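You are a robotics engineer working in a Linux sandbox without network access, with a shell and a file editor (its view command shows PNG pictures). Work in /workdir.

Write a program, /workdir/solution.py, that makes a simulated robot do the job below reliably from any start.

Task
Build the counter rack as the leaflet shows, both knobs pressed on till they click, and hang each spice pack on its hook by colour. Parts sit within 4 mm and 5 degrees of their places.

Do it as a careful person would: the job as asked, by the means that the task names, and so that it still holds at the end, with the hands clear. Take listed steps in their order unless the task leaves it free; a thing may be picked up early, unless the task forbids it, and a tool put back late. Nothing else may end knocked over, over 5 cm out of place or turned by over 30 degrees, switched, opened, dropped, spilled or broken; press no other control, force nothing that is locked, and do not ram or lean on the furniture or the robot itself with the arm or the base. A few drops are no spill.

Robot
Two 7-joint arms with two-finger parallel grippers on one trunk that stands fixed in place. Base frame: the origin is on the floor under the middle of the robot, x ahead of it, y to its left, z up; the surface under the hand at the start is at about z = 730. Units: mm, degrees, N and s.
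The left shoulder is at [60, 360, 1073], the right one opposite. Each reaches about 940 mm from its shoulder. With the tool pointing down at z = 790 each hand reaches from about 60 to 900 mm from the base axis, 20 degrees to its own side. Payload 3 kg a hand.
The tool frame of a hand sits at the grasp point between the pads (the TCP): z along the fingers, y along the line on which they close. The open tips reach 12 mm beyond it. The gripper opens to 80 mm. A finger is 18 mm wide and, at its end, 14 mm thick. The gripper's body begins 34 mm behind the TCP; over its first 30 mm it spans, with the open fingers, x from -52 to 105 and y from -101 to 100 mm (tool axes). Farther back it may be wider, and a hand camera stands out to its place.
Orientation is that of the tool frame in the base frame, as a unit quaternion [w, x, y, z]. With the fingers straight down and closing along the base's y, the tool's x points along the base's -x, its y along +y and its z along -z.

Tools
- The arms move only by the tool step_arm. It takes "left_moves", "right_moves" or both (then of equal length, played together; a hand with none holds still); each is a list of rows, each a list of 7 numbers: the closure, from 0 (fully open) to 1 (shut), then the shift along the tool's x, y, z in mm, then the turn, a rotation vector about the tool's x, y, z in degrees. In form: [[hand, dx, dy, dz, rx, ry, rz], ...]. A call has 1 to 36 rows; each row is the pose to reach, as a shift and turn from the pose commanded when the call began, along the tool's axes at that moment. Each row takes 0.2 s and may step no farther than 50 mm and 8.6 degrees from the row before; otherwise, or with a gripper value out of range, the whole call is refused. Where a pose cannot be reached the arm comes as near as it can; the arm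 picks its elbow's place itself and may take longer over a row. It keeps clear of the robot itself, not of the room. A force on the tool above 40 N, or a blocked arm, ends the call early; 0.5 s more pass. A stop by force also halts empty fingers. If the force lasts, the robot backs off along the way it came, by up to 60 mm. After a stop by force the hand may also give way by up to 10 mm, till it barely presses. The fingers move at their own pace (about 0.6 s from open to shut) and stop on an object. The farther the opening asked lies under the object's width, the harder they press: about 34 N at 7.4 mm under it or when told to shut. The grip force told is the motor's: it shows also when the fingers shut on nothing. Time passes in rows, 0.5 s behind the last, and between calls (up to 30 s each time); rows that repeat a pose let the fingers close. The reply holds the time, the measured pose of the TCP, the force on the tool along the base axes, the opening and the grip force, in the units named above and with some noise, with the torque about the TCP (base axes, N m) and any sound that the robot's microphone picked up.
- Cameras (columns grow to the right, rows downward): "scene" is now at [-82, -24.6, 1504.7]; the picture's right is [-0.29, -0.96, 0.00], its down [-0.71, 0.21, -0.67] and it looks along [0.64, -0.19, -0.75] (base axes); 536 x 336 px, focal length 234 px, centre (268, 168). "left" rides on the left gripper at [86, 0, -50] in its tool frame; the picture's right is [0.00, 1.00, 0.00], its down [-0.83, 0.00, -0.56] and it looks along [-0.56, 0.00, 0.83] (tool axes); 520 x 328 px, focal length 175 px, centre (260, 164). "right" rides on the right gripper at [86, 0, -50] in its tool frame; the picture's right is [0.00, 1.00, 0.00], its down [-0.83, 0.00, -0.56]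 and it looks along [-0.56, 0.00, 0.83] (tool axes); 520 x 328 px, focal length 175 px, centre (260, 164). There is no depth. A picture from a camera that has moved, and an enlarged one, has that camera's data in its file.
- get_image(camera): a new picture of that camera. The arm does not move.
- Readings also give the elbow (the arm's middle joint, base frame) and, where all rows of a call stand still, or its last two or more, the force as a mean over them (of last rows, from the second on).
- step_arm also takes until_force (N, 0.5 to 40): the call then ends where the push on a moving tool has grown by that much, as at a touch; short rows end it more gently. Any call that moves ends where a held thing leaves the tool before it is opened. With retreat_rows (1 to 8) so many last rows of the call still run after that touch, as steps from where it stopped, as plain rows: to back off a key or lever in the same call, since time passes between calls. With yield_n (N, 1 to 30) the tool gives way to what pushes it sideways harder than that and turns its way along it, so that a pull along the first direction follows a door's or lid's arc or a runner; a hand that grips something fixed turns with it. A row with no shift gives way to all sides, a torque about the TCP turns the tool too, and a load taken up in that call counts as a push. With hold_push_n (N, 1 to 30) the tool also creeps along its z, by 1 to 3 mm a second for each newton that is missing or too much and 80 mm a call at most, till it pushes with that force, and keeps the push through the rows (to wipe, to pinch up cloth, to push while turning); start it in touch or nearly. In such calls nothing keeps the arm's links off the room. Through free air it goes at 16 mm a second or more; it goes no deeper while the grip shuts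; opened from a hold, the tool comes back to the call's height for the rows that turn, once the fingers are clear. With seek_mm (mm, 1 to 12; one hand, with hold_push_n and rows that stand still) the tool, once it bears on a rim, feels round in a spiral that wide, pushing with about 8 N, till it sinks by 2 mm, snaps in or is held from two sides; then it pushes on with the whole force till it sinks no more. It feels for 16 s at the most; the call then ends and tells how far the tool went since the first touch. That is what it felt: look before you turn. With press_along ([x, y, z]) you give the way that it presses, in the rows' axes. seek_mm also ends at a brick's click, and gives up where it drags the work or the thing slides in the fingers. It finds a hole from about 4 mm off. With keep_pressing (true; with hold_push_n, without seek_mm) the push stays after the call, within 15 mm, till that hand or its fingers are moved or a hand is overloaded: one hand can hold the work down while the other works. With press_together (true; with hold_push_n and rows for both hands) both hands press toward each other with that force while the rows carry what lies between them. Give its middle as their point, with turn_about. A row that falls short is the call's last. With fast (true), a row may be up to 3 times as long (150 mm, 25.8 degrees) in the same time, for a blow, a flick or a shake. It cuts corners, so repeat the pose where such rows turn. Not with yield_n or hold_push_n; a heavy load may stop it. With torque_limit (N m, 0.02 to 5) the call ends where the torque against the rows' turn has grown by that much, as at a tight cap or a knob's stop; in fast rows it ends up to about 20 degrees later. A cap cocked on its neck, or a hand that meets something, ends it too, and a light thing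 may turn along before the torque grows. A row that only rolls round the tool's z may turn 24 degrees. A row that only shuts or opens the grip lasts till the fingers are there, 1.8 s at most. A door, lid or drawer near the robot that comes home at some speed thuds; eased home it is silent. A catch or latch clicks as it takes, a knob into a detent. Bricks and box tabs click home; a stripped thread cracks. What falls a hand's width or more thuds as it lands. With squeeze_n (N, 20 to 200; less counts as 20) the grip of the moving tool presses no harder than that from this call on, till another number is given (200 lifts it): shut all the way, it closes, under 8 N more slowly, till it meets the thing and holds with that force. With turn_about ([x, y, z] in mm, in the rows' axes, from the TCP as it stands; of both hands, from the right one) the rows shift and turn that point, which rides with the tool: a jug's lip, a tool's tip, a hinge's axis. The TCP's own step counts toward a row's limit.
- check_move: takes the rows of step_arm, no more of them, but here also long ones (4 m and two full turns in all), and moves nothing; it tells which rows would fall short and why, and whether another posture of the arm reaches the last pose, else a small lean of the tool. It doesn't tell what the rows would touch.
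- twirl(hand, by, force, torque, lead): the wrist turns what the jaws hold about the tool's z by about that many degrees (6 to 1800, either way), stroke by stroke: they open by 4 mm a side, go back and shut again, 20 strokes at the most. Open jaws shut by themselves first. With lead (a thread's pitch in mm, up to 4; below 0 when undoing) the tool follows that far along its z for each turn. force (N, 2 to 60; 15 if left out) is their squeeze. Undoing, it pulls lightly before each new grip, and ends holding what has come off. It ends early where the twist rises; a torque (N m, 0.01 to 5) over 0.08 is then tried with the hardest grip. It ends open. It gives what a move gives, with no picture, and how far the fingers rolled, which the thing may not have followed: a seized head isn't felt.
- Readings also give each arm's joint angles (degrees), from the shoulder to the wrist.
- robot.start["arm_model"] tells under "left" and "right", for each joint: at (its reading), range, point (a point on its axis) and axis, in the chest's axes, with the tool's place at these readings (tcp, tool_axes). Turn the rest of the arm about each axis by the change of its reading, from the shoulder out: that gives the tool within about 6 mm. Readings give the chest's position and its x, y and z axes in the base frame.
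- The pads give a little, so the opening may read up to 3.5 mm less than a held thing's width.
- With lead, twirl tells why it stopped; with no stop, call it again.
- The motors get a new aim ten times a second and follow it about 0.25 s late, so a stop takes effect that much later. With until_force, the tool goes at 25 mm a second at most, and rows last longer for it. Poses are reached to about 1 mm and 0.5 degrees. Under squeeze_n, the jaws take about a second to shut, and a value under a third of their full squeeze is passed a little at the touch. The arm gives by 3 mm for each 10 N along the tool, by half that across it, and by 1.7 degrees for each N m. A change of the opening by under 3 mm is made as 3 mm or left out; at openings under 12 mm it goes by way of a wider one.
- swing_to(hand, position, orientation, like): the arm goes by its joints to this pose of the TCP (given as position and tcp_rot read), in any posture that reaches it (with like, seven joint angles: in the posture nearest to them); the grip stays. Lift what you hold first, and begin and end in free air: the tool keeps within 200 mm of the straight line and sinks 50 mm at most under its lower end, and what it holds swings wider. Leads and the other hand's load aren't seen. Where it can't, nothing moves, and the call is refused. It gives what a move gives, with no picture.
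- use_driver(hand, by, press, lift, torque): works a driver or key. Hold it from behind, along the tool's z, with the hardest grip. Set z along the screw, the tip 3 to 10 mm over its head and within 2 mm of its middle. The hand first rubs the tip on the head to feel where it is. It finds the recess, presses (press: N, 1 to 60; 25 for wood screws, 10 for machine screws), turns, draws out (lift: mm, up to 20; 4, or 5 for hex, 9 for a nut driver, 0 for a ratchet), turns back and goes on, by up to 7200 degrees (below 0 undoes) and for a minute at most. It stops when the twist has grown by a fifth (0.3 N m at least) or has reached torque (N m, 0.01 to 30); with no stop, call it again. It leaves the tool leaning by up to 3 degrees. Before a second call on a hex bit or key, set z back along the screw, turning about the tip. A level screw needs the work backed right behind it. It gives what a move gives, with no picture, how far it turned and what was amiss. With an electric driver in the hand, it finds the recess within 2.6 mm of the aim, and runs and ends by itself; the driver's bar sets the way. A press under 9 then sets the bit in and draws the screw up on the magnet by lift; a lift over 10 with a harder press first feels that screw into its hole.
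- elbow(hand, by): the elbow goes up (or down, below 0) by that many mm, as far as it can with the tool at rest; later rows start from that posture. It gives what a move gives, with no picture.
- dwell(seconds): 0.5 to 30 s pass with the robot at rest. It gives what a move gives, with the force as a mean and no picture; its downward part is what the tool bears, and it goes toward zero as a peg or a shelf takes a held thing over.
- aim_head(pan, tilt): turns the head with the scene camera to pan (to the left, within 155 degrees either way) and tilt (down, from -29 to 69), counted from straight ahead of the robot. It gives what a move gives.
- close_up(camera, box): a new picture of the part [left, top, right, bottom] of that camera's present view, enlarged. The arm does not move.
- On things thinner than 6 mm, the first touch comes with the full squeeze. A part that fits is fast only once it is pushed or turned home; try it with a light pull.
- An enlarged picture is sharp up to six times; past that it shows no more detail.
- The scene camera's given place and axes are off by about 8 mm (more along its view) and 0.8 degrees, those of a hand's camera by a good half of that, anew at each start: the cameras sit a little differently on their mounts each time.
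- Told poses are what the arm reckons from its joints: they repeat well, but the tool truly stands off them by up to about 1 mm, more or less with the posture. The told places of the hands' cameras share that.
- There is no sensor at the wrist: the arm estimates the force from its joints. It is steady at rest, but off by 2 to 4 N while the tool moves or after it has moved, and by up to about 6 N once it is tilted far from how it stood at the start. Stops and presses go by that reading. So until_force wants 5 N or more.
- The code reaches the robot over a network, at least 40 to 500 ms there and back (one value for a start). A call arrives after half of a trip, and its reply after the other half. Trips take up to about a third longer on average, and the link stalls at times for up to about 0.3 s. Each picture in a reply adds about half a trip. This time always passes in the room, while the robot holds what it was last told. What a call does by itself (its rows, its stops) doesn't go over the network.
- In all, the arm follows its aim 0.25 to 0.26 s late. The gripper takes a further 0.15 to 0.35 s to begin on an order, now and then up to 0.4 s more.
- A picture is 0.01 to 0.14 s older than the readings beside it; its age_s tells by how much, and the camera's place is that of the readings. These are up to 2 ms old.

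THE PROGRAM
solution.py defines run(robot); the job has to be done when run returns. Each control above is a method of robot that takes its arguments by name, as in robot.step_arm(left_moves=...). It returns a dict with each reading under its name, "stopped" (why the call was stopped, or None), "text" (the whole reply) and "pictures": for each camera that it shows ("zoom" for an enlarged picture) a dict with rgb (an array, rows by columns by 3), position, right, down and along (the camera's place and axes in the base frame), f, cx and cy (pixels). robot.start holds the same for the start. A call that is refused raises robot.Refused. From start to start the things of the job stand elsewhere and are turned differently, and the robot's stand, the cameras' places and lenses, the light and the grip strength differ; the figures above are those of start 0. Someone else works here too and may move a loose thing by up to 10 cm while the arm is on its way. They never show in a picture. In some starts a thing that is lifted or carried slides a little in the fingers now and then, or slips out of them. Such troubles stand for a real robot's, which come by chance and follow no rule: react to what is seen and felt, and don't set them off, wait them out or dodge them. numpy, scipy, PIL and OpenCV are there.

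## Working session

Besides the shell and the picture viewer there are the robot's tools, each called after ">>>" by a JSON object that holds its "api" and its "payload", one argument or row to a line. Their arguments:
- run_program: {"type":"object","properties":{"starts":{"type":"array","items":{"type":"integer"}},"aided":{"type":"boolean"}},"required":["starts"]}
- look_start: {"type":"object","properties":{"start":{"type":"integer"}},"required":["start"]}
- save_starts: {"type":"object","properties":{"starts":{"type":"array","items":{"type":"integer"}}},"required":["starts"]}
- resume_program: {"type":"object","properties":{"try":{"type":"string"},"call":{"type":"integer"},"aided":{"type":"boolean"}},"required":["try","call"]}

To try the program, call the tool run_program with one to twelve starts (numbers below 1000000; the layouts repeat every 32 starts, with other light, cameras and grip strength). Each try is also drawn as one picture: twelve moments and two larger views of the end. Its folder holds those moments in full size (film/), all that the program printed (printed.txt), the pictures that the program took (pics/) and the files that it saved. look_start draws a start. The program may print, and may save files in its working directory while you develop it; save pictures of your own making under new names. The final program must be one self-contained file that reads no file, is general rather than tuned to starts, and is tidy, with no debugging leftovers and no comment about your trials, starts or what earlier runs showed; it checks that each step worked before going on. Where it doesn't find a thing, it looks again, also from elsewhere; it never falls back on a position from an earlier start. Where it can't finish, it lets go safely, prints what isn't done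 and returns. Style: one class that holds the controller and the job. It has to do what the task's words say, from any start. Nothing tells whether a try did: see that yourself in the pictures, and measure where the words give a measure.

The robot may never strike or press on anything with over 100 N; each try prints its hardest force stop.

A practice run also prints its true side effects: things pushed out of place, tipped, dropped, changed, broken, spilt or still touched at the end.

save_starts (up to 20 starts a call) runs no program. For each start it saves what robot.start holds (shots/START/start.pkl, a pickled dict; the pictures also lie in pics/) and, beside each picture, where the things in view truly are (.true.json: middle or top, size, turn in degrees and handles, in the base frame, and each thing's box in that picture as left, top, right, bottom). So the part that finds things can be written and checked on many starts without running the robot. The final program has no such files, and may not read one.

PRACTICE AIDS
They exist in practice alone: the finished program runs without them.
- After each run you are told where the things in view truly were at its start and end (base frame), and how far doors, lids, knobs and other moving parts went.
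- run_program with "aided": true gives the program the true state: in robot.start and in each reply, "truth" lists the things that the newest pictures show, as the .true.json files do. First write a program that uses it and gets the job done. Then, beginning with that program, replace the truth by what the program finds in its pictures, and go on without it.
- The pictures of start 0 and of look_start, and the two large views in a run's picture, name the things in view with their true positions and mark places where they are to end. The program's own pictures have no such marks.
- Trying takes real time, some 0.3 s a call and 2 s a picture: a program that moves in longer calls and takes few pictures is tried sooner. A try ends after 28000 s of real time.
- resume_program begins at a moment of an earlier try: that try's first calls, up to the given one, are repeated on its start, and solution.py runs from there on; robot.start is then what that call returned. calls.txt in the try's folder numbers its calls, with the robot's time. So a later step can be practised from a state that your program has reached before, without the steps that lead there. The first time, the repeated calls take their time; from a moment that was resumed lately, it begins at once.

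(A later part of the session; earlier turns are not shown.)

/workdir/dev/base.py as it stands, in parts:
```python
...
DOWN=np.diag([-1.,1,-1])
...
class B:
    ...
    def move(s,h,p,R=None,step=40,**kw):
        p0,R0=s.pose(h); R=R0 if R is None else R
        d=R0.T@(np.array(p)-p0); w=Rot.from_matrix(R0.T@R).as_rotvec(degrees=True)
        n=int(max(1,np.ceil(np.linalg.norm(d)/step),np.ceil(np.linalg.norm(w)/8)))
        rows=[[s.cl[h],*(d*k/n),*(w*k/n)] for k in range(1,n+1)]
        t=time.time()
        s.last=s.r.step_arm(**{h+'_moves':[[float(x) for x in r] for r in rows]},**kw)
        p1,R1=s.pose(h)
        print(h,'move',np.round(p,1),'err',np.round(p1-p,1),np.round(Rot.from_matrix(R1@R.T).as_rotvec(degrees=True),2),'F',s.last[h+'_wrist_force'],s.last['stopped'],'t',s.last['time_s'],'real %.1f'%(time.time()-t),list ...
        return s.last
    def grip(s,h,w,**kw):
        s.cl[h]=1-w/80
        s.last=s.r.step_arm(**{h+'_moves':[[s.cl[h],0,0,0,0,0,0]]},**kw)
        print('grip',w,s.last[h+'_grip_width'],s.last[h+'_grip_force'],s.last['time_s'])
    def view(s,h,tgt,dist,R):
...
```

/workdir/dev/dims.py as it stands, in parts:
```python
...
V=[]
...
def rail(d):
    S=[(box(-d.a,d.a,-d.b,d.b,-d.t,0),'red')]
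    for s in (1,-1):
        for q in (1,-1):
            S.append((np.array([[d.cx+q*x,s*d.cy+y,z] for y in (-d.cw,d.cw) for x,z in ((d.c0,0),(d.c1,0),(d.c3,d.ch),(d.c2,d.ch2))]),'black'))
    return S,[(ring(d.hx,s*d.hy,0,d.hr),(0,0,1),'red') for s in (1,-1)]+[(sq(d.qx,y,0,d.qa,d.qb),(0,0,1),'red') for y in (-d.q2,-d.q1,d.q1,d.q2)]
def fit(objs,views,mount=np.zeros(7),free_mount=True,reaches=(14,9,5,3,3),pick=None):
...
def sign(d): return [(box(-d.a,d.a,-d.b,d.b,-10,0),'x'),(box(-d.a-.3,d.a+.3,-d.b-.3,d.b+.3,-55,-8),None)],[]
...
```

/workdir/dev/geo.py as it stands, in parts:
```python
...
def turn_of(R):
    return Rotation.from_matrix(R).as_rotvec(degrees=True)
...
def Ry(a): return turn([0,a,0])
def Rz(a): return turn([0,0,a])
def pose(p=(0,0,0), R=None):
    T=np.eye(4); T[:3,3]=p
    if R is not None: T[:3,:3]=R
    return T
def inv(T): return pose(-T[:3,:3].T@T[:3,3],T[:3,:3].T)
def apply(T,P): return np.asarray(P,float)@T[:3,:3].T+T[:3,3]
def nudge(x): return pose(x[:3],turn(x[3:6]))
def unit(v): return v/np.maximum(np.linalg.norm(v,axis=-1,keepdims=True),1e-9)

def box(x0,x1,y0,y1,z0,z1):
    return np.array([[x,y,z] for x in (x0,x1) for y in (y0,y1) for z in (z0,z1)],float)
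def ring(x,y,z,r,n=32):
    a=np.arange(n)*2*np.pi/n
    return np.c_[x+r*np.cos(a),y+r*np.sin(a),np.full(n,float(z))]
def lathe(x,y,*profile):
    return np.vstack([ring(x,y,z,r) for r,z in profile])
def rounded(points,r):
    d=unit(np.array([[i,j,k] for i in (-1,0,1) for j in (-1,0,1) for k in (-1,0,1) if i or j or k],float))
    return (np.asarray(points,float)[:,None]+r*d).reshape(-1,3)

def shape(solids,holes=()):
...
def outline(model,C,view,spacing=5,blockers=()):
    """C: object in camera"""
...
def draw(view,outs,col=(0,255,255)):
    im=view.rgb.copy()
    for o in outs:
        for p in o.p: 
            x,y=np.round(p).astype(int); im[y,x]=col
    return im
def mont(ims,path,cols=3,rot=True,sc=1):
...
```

View /tmp/a.png

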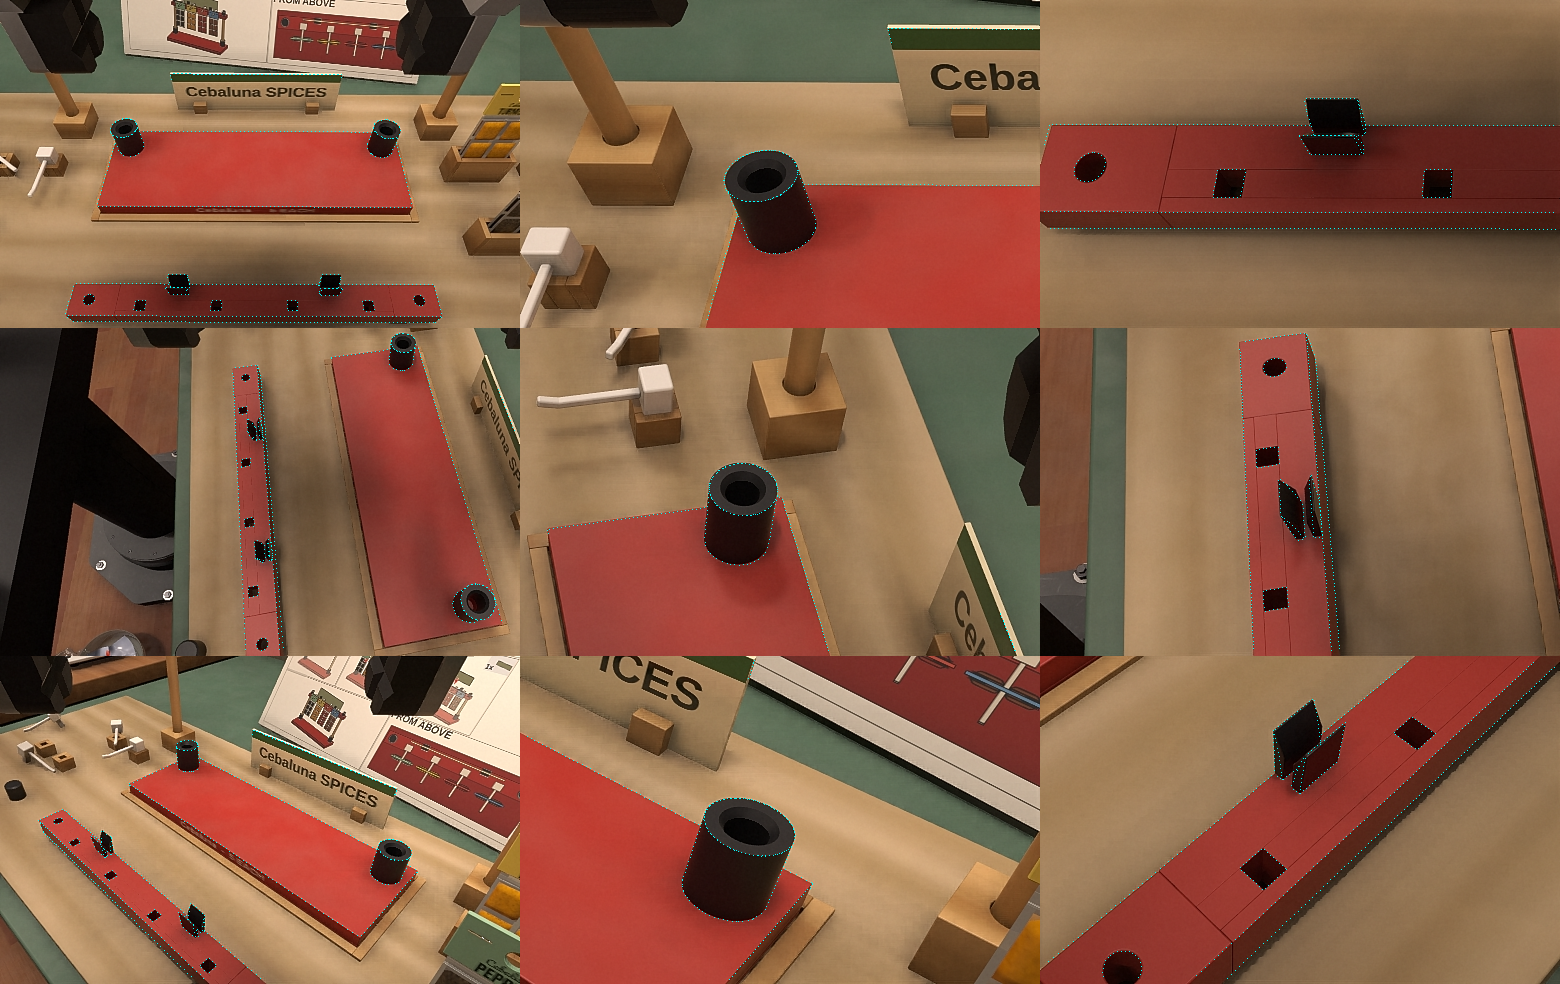

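```bash
cd /workdir/dev; cat > dims2.py <<'E'
from dims import *
for v in V:
    if v.tag.endswith('full'): M=inv(v.tool)@v.told; print(M[:3,3],turn_of(M[:3,:3]),v.tool[:3,3])
print([V[k].told[:3,3] for k in range(7)])
def rod(a,b,r):
    return rounded([a,b],r)
def ball(pts,r):
    k=np.arange(60)+.5; z=1-2*k/60; a=k*2.399963; d=np.c_[np.sqrt(1-z*z)*np.cos(a),np.sqrt(1-z*z)*np.sin(a),z]
    return (np.asarray(pts,float)[:,None]+r*d).reshape(-1,3)
def tube(a,b,r):
    a,b=np.array(a,float),np.array(b,float); d=unit(b-a); u=np.array([0,1.,0]); w=np.cross(d,u); t=np.arange(16)*np.pi/8
    c=r*(np.outer(np.cos(t),u)+np.outer(np.sin(t),w)); return np.vstack([a+c,b+c])
def hook(d):
    return [(rounded(box(-d.a+d.e,d.a-d.e,-d.b+d.e,d.b-d.e,d.e,d.h-d.e),d.e),'w'),(rounded(box(d.px-d.p+d.pe,d.px+d.p-d.pe,-d.p2+d.pe,d.p2-d.pe,-d.pl+d.pe,1),d.pe),'w'),
      (tube((-5,0,d.rz),(-d.l1,0,d.rz1),d.r),'w'),(tube((-d.l1,0,d.rz1),(-d.l2,0,d.rz2),d.r),'w')],[]
def knob(d): return [(lathe(0,0,(d.r,0),(d.r,d.h-d.e),(d.r-d.e2,d.h)),'black')],[]
def post(d): return [(lathe(0,0,(d.r,30),(d.r,d.s)),'x'),(lathe(0,0,(d.p,d.s-1),(d.p,d.c),(d.t,d.h)),'x')],[]
def block(d): return [(box(-d.a,d.a,-d.b,d.b,0,d.h),'x')],[]
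def head(d): return [(box(-d.a,d.a,-d.b,d.b,-d.h,0),'x')],[(np.c_[np.full(32,-d.a),ring(0,-d.z,0,d.r)[:,:2]],(-1,0,0),'x')]
def rail2(d):
    S,H=rail(d); return S[:1]+[(np.array([[d.cx+q*x,s*d.cy+y,z] for y in (-d.cw,d.cw) for x,z in ((d.c0,0),(d.c1,0),(d.c3,d.ch),(d.c3-.6,d.ch),(d.c0,d.ch2))]),'black') for s in (1,-1) for q in (1,-1)],H
if __name__=='__main__':
  objs=[NS(fn=foot,d=dict(a=52.5,b=160,sx=27.5,sy=140,r=14,h=30,ri=10),T=pose([547.5,-280,755]),dof=[0,1,2,5],fix=['b']),
      NS(fn=rail2,d=dict(a=14,b=156,t=16,cx=9,cy=64,cw=8,c0=1.5,c1=5,c2=5,c3=6,ch=18,ch2=8,hx=0,hy=140,hr=4.6,qx=-5,q1=32,q2=96,qa=4.4,qb=4.4),T=pose([395,-280,764]),dof=[0,1,2,5],fix=['b']),
      NS(fn=sign,d=dict(a=1,b=100),T=pose([655,-280,795]),dof=[0,1,2,5],fix=['a'])]
  views=[v for v in V if v.tag.startswith('foot') or v.tag.endswith('full')]
  m=fit(objs,views,mount=np.array([-2.7,-1.5,-4,-.26,-.22,-.35,0]),reaches=(9,5,3,3))
  np.save('mount.npy',m)
  hk=dict(a=7,b=8,h=16,e=1.2,p=4,p2=4,px=0,pe=.8,pl=13,rz=8,rz1=8,rz2=10.5,l1=45,l2=54,r=2.1)
  objs=[NS(fn=hook,d=dict(hk),T=pose([555,-55,755]),dof=[0,1,2,3,4,5]),NS(fn=block,d=dict(a=10,b=10,h=15),T=pose([555,-55,740]),dof=[0,1]),
     NS(fn=hook,d=dict(hk),T=pose([556,0,753],Rz(54)@Ry(5))@pose([24,0,-1.5]),dof=[0,1,2,3,4,5]),NS(fn=block,d=dict(a=10,b=10,h=15),T=pose([555,0,740]),dof=[0,1]),
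     NS(fn=hook,d=dict(hk),T=pose([445,26,745],Rz(103)@Ry(-22))@pose([24,0,-1.5]),dof=[0,1,2,3,4,5]),
     NS(fn=knob,d=dict(r=10,h=19,e=1,e2=1),T=pose([393,-25,740]),dof=[0,1,2]),
     NS(fn=post,d=dict(r=7,s=160,p=4,c=182,t=1.3,h=187),T=pose([620,-65,740]),dof=[0,1]),NS(fn=block,d=dict(a=17,b=17,h=26),T=pose([620,-65,740]),dof=[0,1])]
  views=[v for v in V if v.tag=='hook']
  fit(objs,views,mount=m,free_mount=False,reaches=(12,9,7,5,5))
  ims=[draw(views[k],views[k].outs) for k in (7,13,19,20,8,9,11,25,26)]
  objs=[NS(fn=head,d=dict(a=1.5,b=28,h=36,z=13,r=6),T=pose(p),dof=[0,1,2,3,4,5]) for p in ([460,-520,865],[550,-608,865])]+[NS(fn=post,d=dict(r=7,s=160,p=4,c=182,t=1.3,h=187),T=pose([620,-495,740]),dof=[0,1]),NS(fn=block,d=dict(a=10,b=31,h=36),T=pose([460,-520,740]),dof=[0,1])]
  views=[v for v in V if v.tag=='pack']
  fit(objs,views,mount=m,free_mount=False,reaches=(12,9,7,5,5))
  ims+=[draw(views[k],views[k].outs) for k in (5,6,13)]
  mont(ims,'/tmp/a.png')
E
python3 dims2.py
```

```text
[ 86.9   -0.27 -50.33] [-26.84 -26.75  87.04] [ 367.6 -280.  1029. ]
[ 87.05  -0.07 -50.04] [-26.92 -26.77  87.03] [ 495.7 -278.9 1059.4]
[ 86.71   0.64 -50.38] [-26.98 -26.89  87.07] [ 485.7 -361.7 1048. ]
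[ 85.94  -0.09 -50.02] [-26.74 -26.79  87.1 ] [ 484.7 -198.3 1047.9]
[ 86.62   0.48 -50.56] [-26.84 -26.83  87.16] [ 360.  -420.8  985.9]
[ 86.53  -0.43 -50.45] [-26.74 -26.69  87.07] [ 359.5 -139.3  985.1]
[ 85.52   0.44 -50.97] [-26.64 -26.92  87.05] [ 530.8 -286.  1058.1]
[ 87.1    0.03 -50.2 ] [-26.81 -26.76  87.06] [466.  -10.4 913.3]
[ 87.11  -0.35 -50.79] [-26.8  -26.68  87.2 ] [385.   -9.1 853.8]
[ 86.62   0.26 -50.61] [-26.92 -26.88  87.08] [ 462.4 -110.1  875.8]
[ 86.25  -0.61 -50.62] [-26.66 -26.73  87.11] [462.9  89.2 874.8]
[ 86.07  -0.58 -50.64] [-26.71 -26.75  87.14] [520.2  15.5 919.6]
[ 86.62  -0.06 -50.45] [-26.91 -26.72  87.09] [ 384.8 -540.1  977.3]
[ 86.77   0.5  -50.6 ] [-26.89 -26.75  87.26] [ 408.2 -631.2  967.6]
[ 86.48  -0.63 -50.54] [-26.72 -26.72  87.08] [ 408.8 -448.1  967. ]
[ 86.88  -0.05 -50.28] [-26.9  -26.75  86.98] [ 435.1 -100.7  857.5]
[array([ 280.8, -280.1, 1079.5]), array([ 280.8, -280.1, 1079.5]), array([ 280.8, -280.1, 1079.5]), array([ 280.8, -280.1, 1079.5]), array([ 280.8, -280.1, 1079.5]), array([ 280.8, -280.1, 1079.5]), array([ 280.8, -280.1, 1079.5])]
9 med 0.39 24533 [-2.4  -1.42 -3.44 -0.25 -0.26 -0.28  0.14]
5 med 0.3 24352 [-2.34 -1.63 -3.18 -0.27 -0.27 -0.31  0.1 ]
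3 med 0.27 24360 [-2.34 -1.69 -3.14 -0.27 -0.27 -0.31  0.09]
3 med 0.27 24429 [-2.34 -1.68 -3.09 -0.27 -0.27 -0.31  0.08]
foot [ 545.64 -279.3   755.35] [0.   0.   0.02] {'a': 52.44, 'b': 160.0, 'sx': 27.58, 'sy': 140.0, 'r': 13.95, 'h': 30.1, 'ri': 9.3}
rail2 [ 393.1  -279.4   763.93] [0.   0.   0.05] {'a': 13.94, 'b': 156.0, 't': 16.0, 'cx': 9.08, 'cy': 63.92, 'cw': 7.84, 'c0': 1.8, 'c1': 4.88, 'c2': 5.0, 'c3': 6.28, 'ch': 18.34, 'ch2': 9.99, 'hx': -0.01, 'hy': 139.9, 'hr': 4.67, 'qx': -4.99, 'q1': 32.02, 'q2': 95.95, 'qa': 4.4, 'qb': 4.3}
sign [ 653.76 -279.42  793.21] [0.   0.   0.01] {'a': 1.0, 'b': 99.76}
12 med 0.99 9431 [-2.34 -1.68 -3.09 -0.27 -0.27 -0.31  0.08]
9 med 0.83 9651 [-2.34 -1.68 -3.09 -0.27 -0.27 -0.31  0.08]
7 med 0.79 9684 [-2.34 -1.68 -3.09 -0.27 -0.27 -0.31  0.08]
5 med 0.69 9664 [-2.34 -1.68 -3.09 -0.27 -0.27 -0.31  0.08]
5 med 0.67 9685 [-2.34 -1.68 -3.09 -0.27 -0.27 -0.31  0.08]
hook [553.19 -55.04 756.41] [-0.05  0.45  0.05] {'a': 6.67, 'b': 7.76, 'h': 13.96, 'e': 0.42, 'p': 4.0, 'p2': 4.0, 'px': 0.0, 'pe': 0.8, 'pl': 13.0, 'rz': 6.4, 'rz1': 5.99, 'rz2': 8.31, 'l1': 44.75, 'l2': 54.02, 'r': 2.25}
block [553.25 -55.04 740.  ] [0. 0. 0.] {'a': 10.52, 'b': 10.5, 'h': 15.28}
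hook [569.12  19.61 754.11] [ 1.67 -5.51 53.19] {'a': 6.9, 'b': 7.87, 'h': 14.6, 'e': 1.28, 'p': 4.01, 'p2': 4.16, 'px': -0.54, 'pe': 0.24, 'pl': 16.24, 'rz': 7.29, 'rz1': 8.84, 'rz2': 13.28, 'l1': 43.03, 'l2': 52.67, 'r': 1.59}
block [553.15  -0.05 740.  ] [0. 0. 0.] {'a': 10.43, 'b': 10.51, 'h': 15.3}
hook [438.53  47.52 754.57] [ 20.69 -16.09 101.45] {'a': 6.27, 'b': 7.09, 'h': 13.26, 'e': -0.28, 'p': 6.49, 'p2': 5.0, 'px': -1.5, 'pe': 4.47, 'pl': 17.03, 'rz': 7.66, 'rz1': 7.88, 'rz2': 9.93, 'l1': 44.67, 'l2': 53.67, 'r': 1.51}
knob [391.27 -25.52 739.49] [0. 0. 0.] {'r': 9.95, 'h': 18.93, 'e': 1.2, 'e2': 1.16}
post [618.48 -65.27 740.  ] [0. 0. 0.] {'r': 6.97, 's': 159.36, 'p': 4.01, 'c': 181.92, 't': 1.62, 'h': 186.14}
block [618.19 -65.11 740.  ] [0. 0. 0.] {'a': 17.94, 'b': 17.88, 'h': 25.27}
12 med 0.91 4256 [-2.34 -1.68 -3.09 -0.27 -0.27 -0.31  0.08]
9 med 0.76 4168 [-2.34 -1.68 -3.09 -0.27 -0.27 -0.31  0.08]
7 med 0.65 4160 [-2.34 -1.68 -3.09 -0.27 -0.27 -0.31  0.08]
5 med 0.56 4172 [-2.34 -1.68 -3.09 -0.27 -0.27 -0.31  0.08]
5 med 0.53 4174 [-2.34 -1.68 -3.09 -0.27 -0.27 -0.31  0.08]
head [ 458.75 -519.17  864.78] [ 0.07 -0.01  0.13] {'a': 1.25, 'b': 27.77, 'h': 33.52, 'z': 12.34, 'r': 5.75}
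head [ 549.08 -607.18  864.81] [0.33 0.15 0.66] {'a': 1.18, 'b': 27.78, 'h': 33.57, 'z': 12.61, 'r': 5.65}
post [ 618.88 -493.86  740.  ] [0. 0. 0.] {'r': 6.94, 's': 159.9, 'p': 3.98, 'c': 182.94, 't': 1.36, 'h': 186.78}
block [ 459.49 -518.77  740.  ] [0. 0. 0.] {'a': 11.66, 'b': 30.78, 'h': 35.79}
```

View /tmp/a.png

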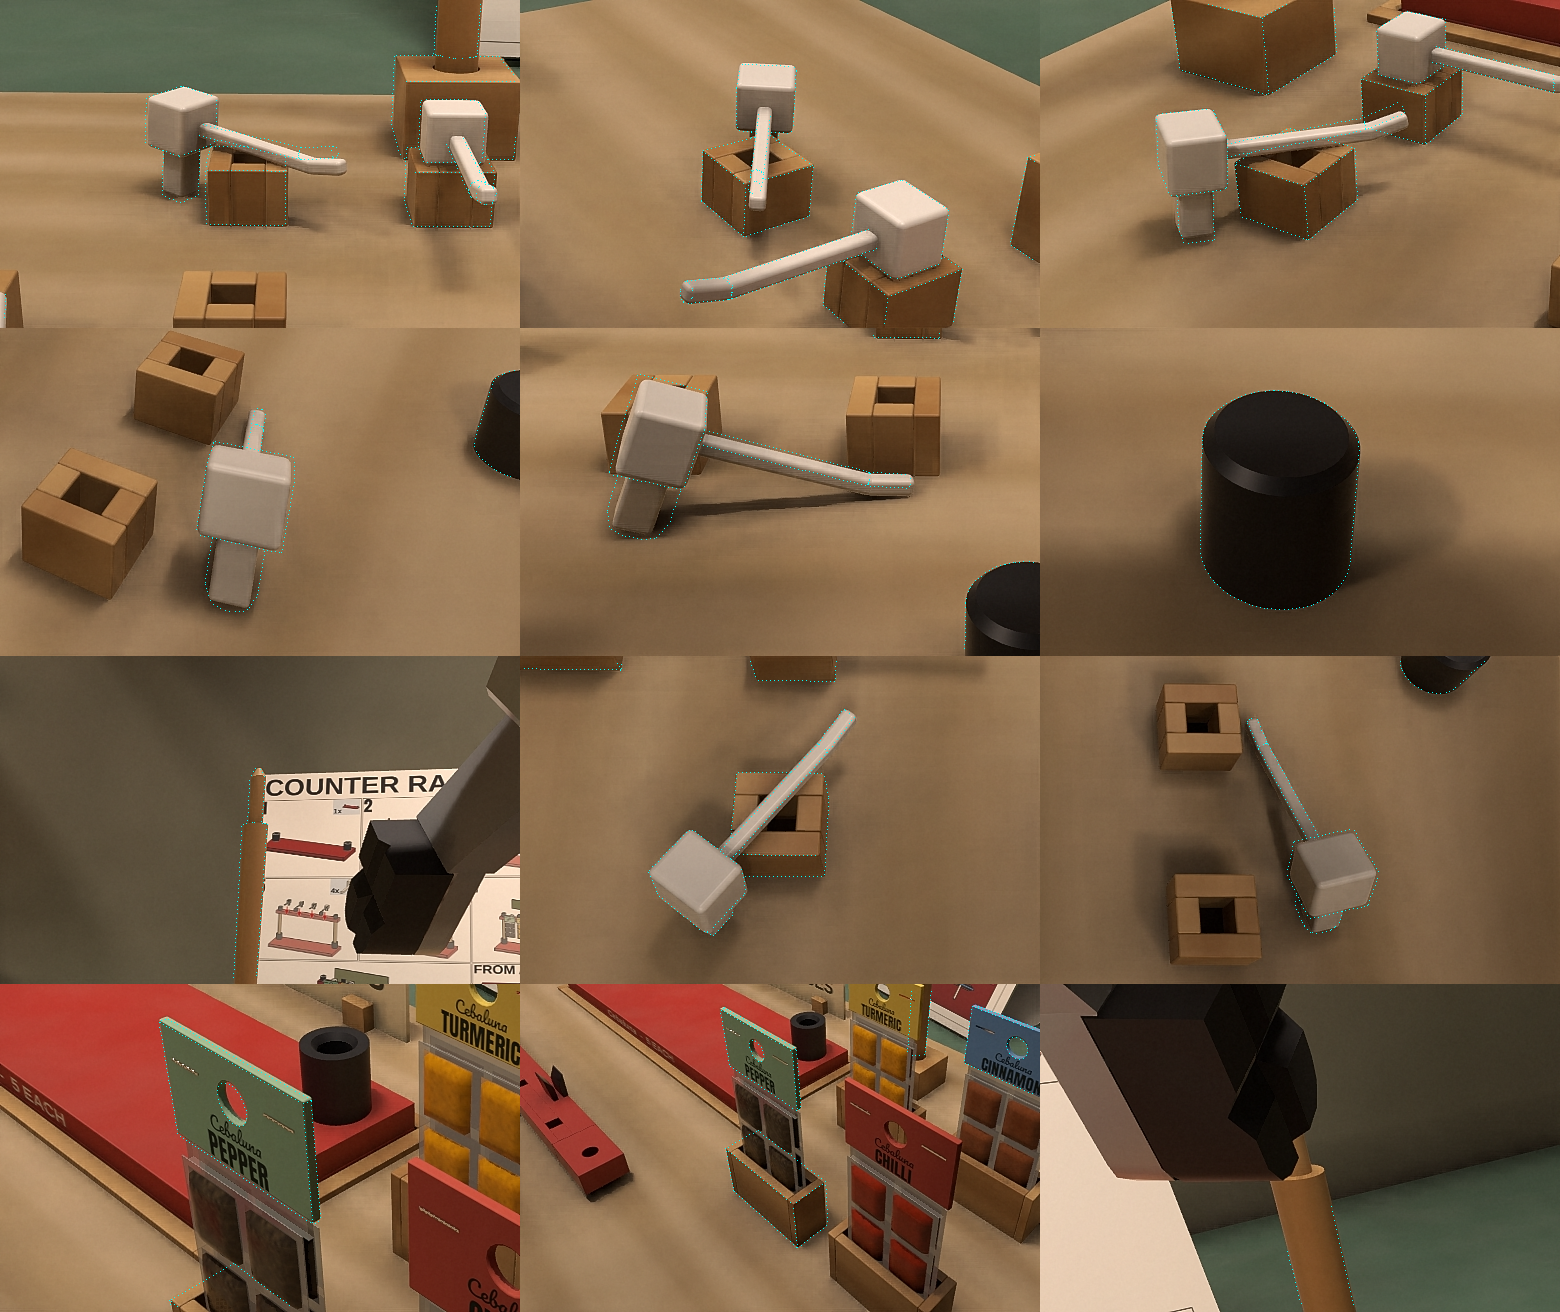

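```bash
cd /workdir/dev; cat > dims3.py <<'E'
from dims2 import *
Ms=[(inv(v.tool)@v.told) for v in V if v.tag.endswith('full')]
Rm=Rotation.from_matrix([M[:3,:3] for M in Ms]).mean().as_matrix(); print(np.round(Rm,4).tolist())
for v in V:
    if v.tag.endswith('full'): print(v.told[:3,3]-apply(v.tool,[86,0,-50]), turn_of(v.told[:3,:3]@Rm.T@v.tool[:3,:3].T))
for v in V: v.told0=v.told.copy()
for mode in (0,1,2,3):
  for v in V:
    if mode==1: R=v.told0[:3,:3]@Rm.T; v.told=pose(v.tool[:3,3]+R@[86,0,-50],v.told0[:3,:3])
    if mode==2: v.told=v.tool@pose([86,0,-50],Rm)
    if mode==3: v.told=v.tool@pose([86,0,-50],Rm); v.told[:3,3]-=v.told0[:3,3]-v.told[:3,3]
  objs=[NS(fn=foot,d=dict(a=52.5,b=160,sx=27.5,sy=140,r=14,h=30,ri=10),T=pose([546.5,-280,755.5]),dof=[0,1,2,3,4,5],fix=['b'])]
  views=[v for v in V if v.tag.startswith('foot') or v.tag.endswith('full') or v.tag=='pack']
  print('mode',mode)
  m=fit(objs,views,mount=np.array([-2.7,-1.5,-4,-.26,-.22,-.35,0]),reaches=(9,4))
  if mode==2: np.save('mount.npy',m); np.save('Rm.npy',Rm)
E
python3 dims3.py
```

```text
[ 86.9   -0.27 -50.33] [-26.84 -26.75  87.04] [ 367.6 -280.  1029. ]
[ 87.05  -0.07 -50.04] [-26.92 -26.77  87.03] [ 495.7 -278.9 1059.4]
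[ 86.71   0.64 -50.38] [-26.98 -26.89  87.07] [ 485.7 -361.7 1048. ]
[ 85.94  -0.09 -50.02] [-26.74 -26.79  87.1 ] [ 484.7 -198.3 1047.9]
[ 86.62   0.48 -50.56] [-26.84 -26.83  87.16] [ 360.  -420.8  985.9]
[ 86.53  -0.43 -50.45] [-26.74 -26.69  87.07] [ 359.5 -139.3  985.1]
[ 85.52   0.44 -50.97] [-26.64 -26.92  87.05] [ 530.8 -286.  1058.1]
[ 87.1    0.03 -50.2 ] [-26.81 -26.76  87.06] [466.  -10.4 913.3]
[ 87.11  -0.35 -50.79] [-26.8  -26.68  87.2 ] [385.   -9.1 853.8]
[ 86.62   0.26 -50.61] [-26.92 -26.88  87.08] [ 462.4 -110.1  875.8]
[ 86.25  -0.61 -50.62] [-26.66 -26.73  87.11] [462.9  89.2 874.8]
[ 86.07  -0.58 -50.64] [-26.71 -26.75  87.14] [520.2  15.5 919.6]
[ 86.62  -0.06 -50.45] [-26.91 -26.72  87.09] [ 384.8 -540.1  977.3]
[ 86.77   0.5  -50.6 ] [-26.89 -26.75  87.26] [ 408.2 -631.2  967.6]
[ 86.48  -0.63 -50.54] [-26.72 -26.72  87.08] [ 408.8 -448.1  967. ]
[ 86.88  -0.05 -50.28] [-26.9  -26.75  86.98] [ 435.1 -100.7  857.5]
[array([ 280.8, -280.1, 1079.5]), array([ 280.8, -280.1, 1079.5]), array([ 280.8, -280.1, 1079.5]), array([ 280.8, -280.1, 1079.5]), array([ 280.8, -280.1, 1079.5]), array([ 280.8, -280.1, 1079.5]), array([ 280.8, -280.1, 1079.5])]
[[-0.0002, -0.827, -0.5622], [1.0, -0.0004, 0.0003], [-0.0005, -0.5622, 0.827]]
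[-0.9  -0.27  0.33] [ 0.02 -0.01  0.06]
[-0.93 -0.08  0.48] [ 0.08 -0.07  0.05]
[-0.74 -0.51  0.5 ] [ 0.18 -0.   -0.  ]
[-0.08 -0.07  0.01] [ 0.02  0.06 -0.  ]
[-0.86 -0.18  0.38] [ 0.04 -0.02 -0.07]
[-0.75  0.14  0.3 ] [0.06 0.08 0.04]
[-0.85 -0.29  0.75] [ 0.19 -0.05  0.06]
[-1.1   0.03  0.2 ] [-0.01  0.01  0.04]
[-1.36 -0.35  0.02] [ 0.1   0.07 -0.02]
[-0.63 -0.58  0.29] [ 0.12 -0.06 -0.  ]
[-0.77  0.12  0.45] [ 0.08  0.11 -0.04]
[-0.58 -0.05  0.65] [ 0.09  0.05 -0.04]
[-0.72 -0.06  0.27] [ 0.08 -0.02  0.05]
[-1.01 -0.3   0.31] [ 0.12  0.09 -0.1 ]
[-0.9   0.    0.34] [0.03 0.09 0.01]
[-0.74 -0.05  0.56] [ 0.08 -0.05  0.1 ]
mode 0
9 med 0.37 11507 [-2.43 -1.47 -1.99 -0.27 -0.24 -0.4  -0.25]
4 med 0.29 11423 [-2.44 -1.71 -1.79 -0.28 -0.24 -0.38 -0.22]
foot [ 545.55 -279.17  755.63] [0.06 0.19 0.12] {'a': 52.51, 'b': 160.0, 'sx': 27.49, 'sy': 139.88, 'r': 13.93, 'h': 30.14, 'ri': 9.29}
mode 1
9 med 0.35 11509 [-2.25 -1.04 -2.54 -0.21 -0.26 -0.43 -0.23]
4 med 0.28 11537 [-2.23 -1.26 -2.48 -0.22 -0.26 -0.42 -0.2 ]
foot [ 546.2  -279.06  755.54] [0.   0.2  0.12] {'a': 52.51, 'b': 160.0, 'sx': 27.46, 'sy': 139.89, 'r': 13.92, 'h': 30.19, 'ri': 9.29}
mode 2
9 med 0.33 11517 [-2.06 -1.   -1.91 -0.25 -0.34 -0.43 -0.51]
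4 med 0.28 11528 [-2.04 -1.1  -1.77 -0.26 -0.34 -0.43 -0.52]
foot [ 546.1  -279.73  756.29] [-0.09  0.12  0.1 ] {'a': 52.54, 'b': 160.0, 'sx': 27.6, 'sy': 139.89, 'r': 13.95, 'h': 30.12, 'ri': 9.3}
mode 3
9 med 0.41 11640 [-1.83 -0.56 -2.91 -0.2  -0.35 -0.44 -0.41]
4 med 0.35 11518 [-1.74 -0.64 -2.53 -0.2  -0.37 -0.45 -0.47]
foot [ 546.81 -279.46  756.2 ] [-0.12  0.16  0.1 ] {'a': 52.59, 'b': 160.0, 'sx': 27.55, 'sy': 139.89, 'r': 13.94, 'h': 30.19, 'ri': 9.3}
```

```bash
cd /workdir/dev; sed -i '2,4d' dims2.py; cat > dims4.py <<'E'
from dims2 import *
Rm=np.load('Rm.npy')
for v in V: v.told=v.tool@pose([86,0,-50],Rm)
def bar(a,b,r,e):
    a,b=np.array(a,float),np.array(b,float); d=unit(b-a); u=np.array([0,1.,0]); w=np.cross(d,u)
    return rounded([p+(r-e)*(i*u+j*w) for p in (a,b-e*d) for i in (-1,1) for j in (-1,1)],e)
def hook(d):
    return [(rounded(box(-d.a+d.e,d.a-d.e,-d.b+d.e,d.b-d.e,d.e,d.h-d.e),d.e),'w'),(rounded(box(d.px-d.p+d.pe,d.px+d.p-d.pe,-d.p2+d.pe,d.p2-d.pe,-d.pl+d.pe,1),d.pe),'w'),
      (bar((-5,0,d.rz),(-d.l1,0,d.rz1),d.r,d.re),'w'),(bar((-d.l1,0,d.rz1),(-d.l2,0,d.rz2),d.r,d.re),'w')],[]
hk=dict(a=7,b=8,h=15,e=1.2,p=4,p2=4,px=0,pe=.8,pl=14,rz=7,rz1=7,rz2=9.5,l1=45,l2=54.5,r=2,re=1.2)
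m=np.load('mount.npy')
ims=[]
for T,ks in [(pose([554,-55,756]),(13,)),(pose([570,19.6,754.3],Rz(54)@Ry(-5)),(7,13)),(pose([441,49,754.5],Rz(103)@Ry(-22)),(8,20,26))]:
    objs=[NS(fn=hook,d=dict(hk),T=T,dof=[0,1,2,3,4,5],fix=list(hk)),NS(fn=block,d=dict(a=10.5,b=10.5,h=16),T=pose([554,-55,740]),dof=[0,1]),NS(fn=block,d=dict(a=10.5,b=10.5,h=16),T=pose([554,0,740]),dof=[0,1])]
    views=[v for v in V if v.tag=='hook']
    import io,contextlib
    with contextlib.redirect_stdout(io.StringIO()): fit(objs,views,mount=m,free_mount=False,reaches=(14,12,9,7))
    objs[0].fix=['e','pe','re']
    fit(objs,views,mount=m,free_mount=True,reaches=(5,4,3))
    ims+=[draw(views[k],views[k].outs) for k in ks]
from PIL import Image
fv=[v for v in V if v.tag=='fing']
for v in (fv[0],fv[3],fv[7]):
    cam=v.told@nudge(m); C=inv(cam)@v.tool
    M=shape([(box(-8.75,8.75,0,14,-6,12)*[1,s,1]+[0,s*v.w/2,0],'x') for s in (1,-1)])
    v.rgb=(255*(v.rgb/255.)**.6).astype(np.uint8)
    ims.append(draw(v,[outline(M,C,v,3)]))
mont(ims,'/tmp/a.png')
E
python3 dims4.py | grep -v ^block
```

```text
5 med 0.71 4003 [ -3.18   0.48 -28.63  -0.02  -0.21  -0.17   3.31]
4 med 0.41 3896 [ -3.56   0.85 -32.89   0.    -0.17  -0.13   3.51]
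3 med 0.33 3899 [ -3.88   0.86 -34.51  -0.01  -0.12  -0.13   3.84]
hook [556.78 -59.29 757.48] [ 0.56 -0.29 -0.14] {'a': 7.37, 'b': 8.58, 'h': 15.61, 'e': 1.2, 'p': 4.0, 'p2': 4.0, 'px': 0.0, 'pe': 0.8, 'pl': 14.0, 'rz': 7.2, 'rz1': 7.35, 'rz2': 10.19, 'l1': 48.01, 'l2': 59.02, 'r': 2.13, 're': 1.2}
5 med 0.64 3939 [ -4.     1.07 -23.8    0.11  -0.02  -0.28   1.77]
4 med 0.4 3834 [ -4.53   1.47 -25.97   0.15   0.04  -0.32   1.71]
3 med 0.34 3831 [ -4.49   1.45 -26.94   0.14   0.03  -0.29   2.02]
hook [572.59  21.18 755.24] [ 2.82 -4.62 54.1 ] {'a': 7.32, 'b': 8.35, 'h': 16.17, 'e': 1.2, 'p': 4.05, 'p2': 4.25, 'px': -0.38, 'pe': 0.8, 'pl': 14.44, 'rz': 7.66, 'rz1': 8.2, 'rz2': 10.64, 'l1': 47.63, 'l2': 58.0, 'r': 2.09, 're': 1.2}
5 med 0.68 3683 [ -3.31   0.53 -19.47   0.06  -0.15  -0.4    1.96]
4 med 0.54 3581 [ -3.5    0.58 -21.93   0.05  -0.14  -0.41   2.43]
3 med 0.41 3583 [ -3.69   0.27 -25.21  -0.03  -0.12  -0.4    2.89]
hook [434.23  50.48 755.13] [ 19.85 -16.76 102.17] {'a': 7.39, 'b': 8.4, 'h': 15.48, 'e': 1.2, 'p': 4.3, 'p2': 3.93, 'px': -0.2, 'pe': 0.8, 'pl': 15.24, 'rz': 7.45, 'rz1': 7.66, 'rz2': 10.06, 'l1': 48.38, 'l2': 57.58, 'r': 2.16, 're': 1.2}
```

View /tmp/a.png

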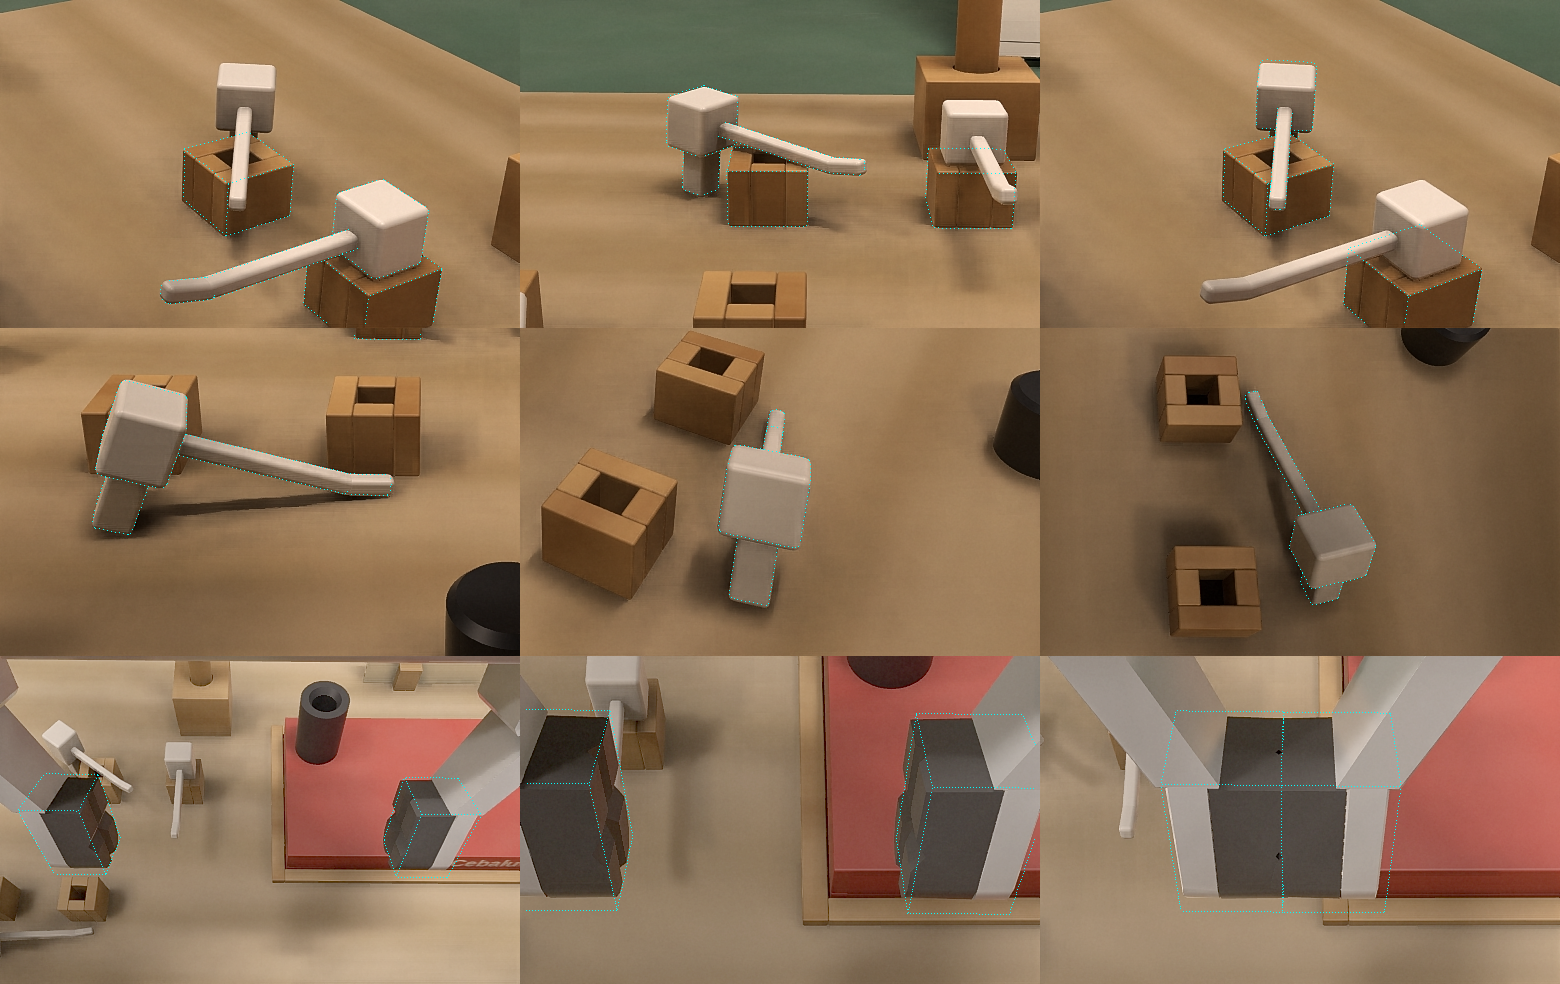

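```bash
cd /workdir; sed -i "s/^        print(h,'move'/        if 0: print(h,'move'/; s/^        print('grip'/        if 0: print('grip'/" dev/base.py; cat dev/base.py > solution.py; cat >> solution.py <<'E'
def run(robot):
    b=B(robot); h='right'
    sg=[t for t in robot.start['truth'] if t['name']=='card sign'][0]['centre']
    O=np.array([sg[0]-107.5,sg[1],740.])
    b.move('left',[400,420,1100],DOWN)
    b.move(h,[max(O[0]-190,380),O[1],1100],DOWN)
    robot.get_image(camera='right'); robot.get_image(camera='scene')
    seen={}
    def note(tag,name=None):
        r=b.last; p,_=b.pose(h)
        T=[t for t in r['truth'] if t['name']==name]
        s=''
        if T:
            t=min(T,key=lambda t:np.linalg.norm((t['centre']-p)[:2])); s=f"rel {np.round(t['centre']-p,1)} at {t['centre']-O} yaw {t['yaw']} tilt {t['tilt']}"
        extra=[l for l in r['text'].split('\n') if not l.startswith(('left','right_','chest','head','time','right joints'))]
        print(f"{r['time_s']} {name} {tag} w {r['right_grip_width']} g {r['right_grip_force']} F {r['right_wrist_force']} {s}",extra or '')
        now={(t['name'],tuple(t['centre'])) for t in r['truth'] if t['name']!=name}
        if seen.get('n')==name and now-seen['s']: print('   CHANGED',now-seen['s'],'was',seen['s']-now)
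        seen['s']=now; seen['n']=name
    def pp(name,a,c,R,w,up=260):
        p,_=b.pose(h); b.move(h,[p[0],p[1],O[2]+up]); note('start',name)
        b.cl[h]=1-w/80
        b.move(h,O+[a[0],a[1],up],R); b.move(h,O+a+[0,0,40],R); note('above',name); b.move(h,O+a,R); b.move(h,O+a,R)
        b.grip(h,0); note('grip',name)
        b.move(h,O+[a[0],a[1],up],R,step=20); note('lift',name)
        b.move(h,O+[c[0]-100,c[1],up],R,step=30); note('carry',name)
        b.move(h,O+[c[0],c[1],up],R,step=30); note('carry',name)
        b.move(h,O+c+[0,0,40],R); b.move(h,O+c+[0,0,40],R); note('pre',name)
        b.move(h,O+c+[0,0,-12],R,step=3,until_force=8); note('down',name)
        b.grip(h,w); note('open',name)
    for s in (1,-1): pp('rack post',np.array([72.5,215*s,158]),np.array([27.5,140*s,174]),DOWN,40)
    for t in [t for t in b.last['truth'] if t['name']=='post knob']:
        a=t['centre']-O; a[2]=16
        pp('post knob',a,np.array([27.5,140*np.sign(a[1]),16+176+16]),DOWN,40)
    for x,y in ((-87.5,-240),(-87.5,-328),(2.5,-328)):
        a=np.array([x,y-19,118]); pp({(-87.5,-240):'pepper pack',(-87.5,-328):'chilli pack',(2.5,-328):'cinnamon pack'}[x,y],a,a,Rz(-90)@DOWN,25,up=290)
    a=np.array([107.5,0,50]); pp('card sign',a,a,Rz(-90)@DOWN,25,up=290) if 0 else 0
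E
cat > dev/short.py <<'E'
E
```

```text
(no output)
```

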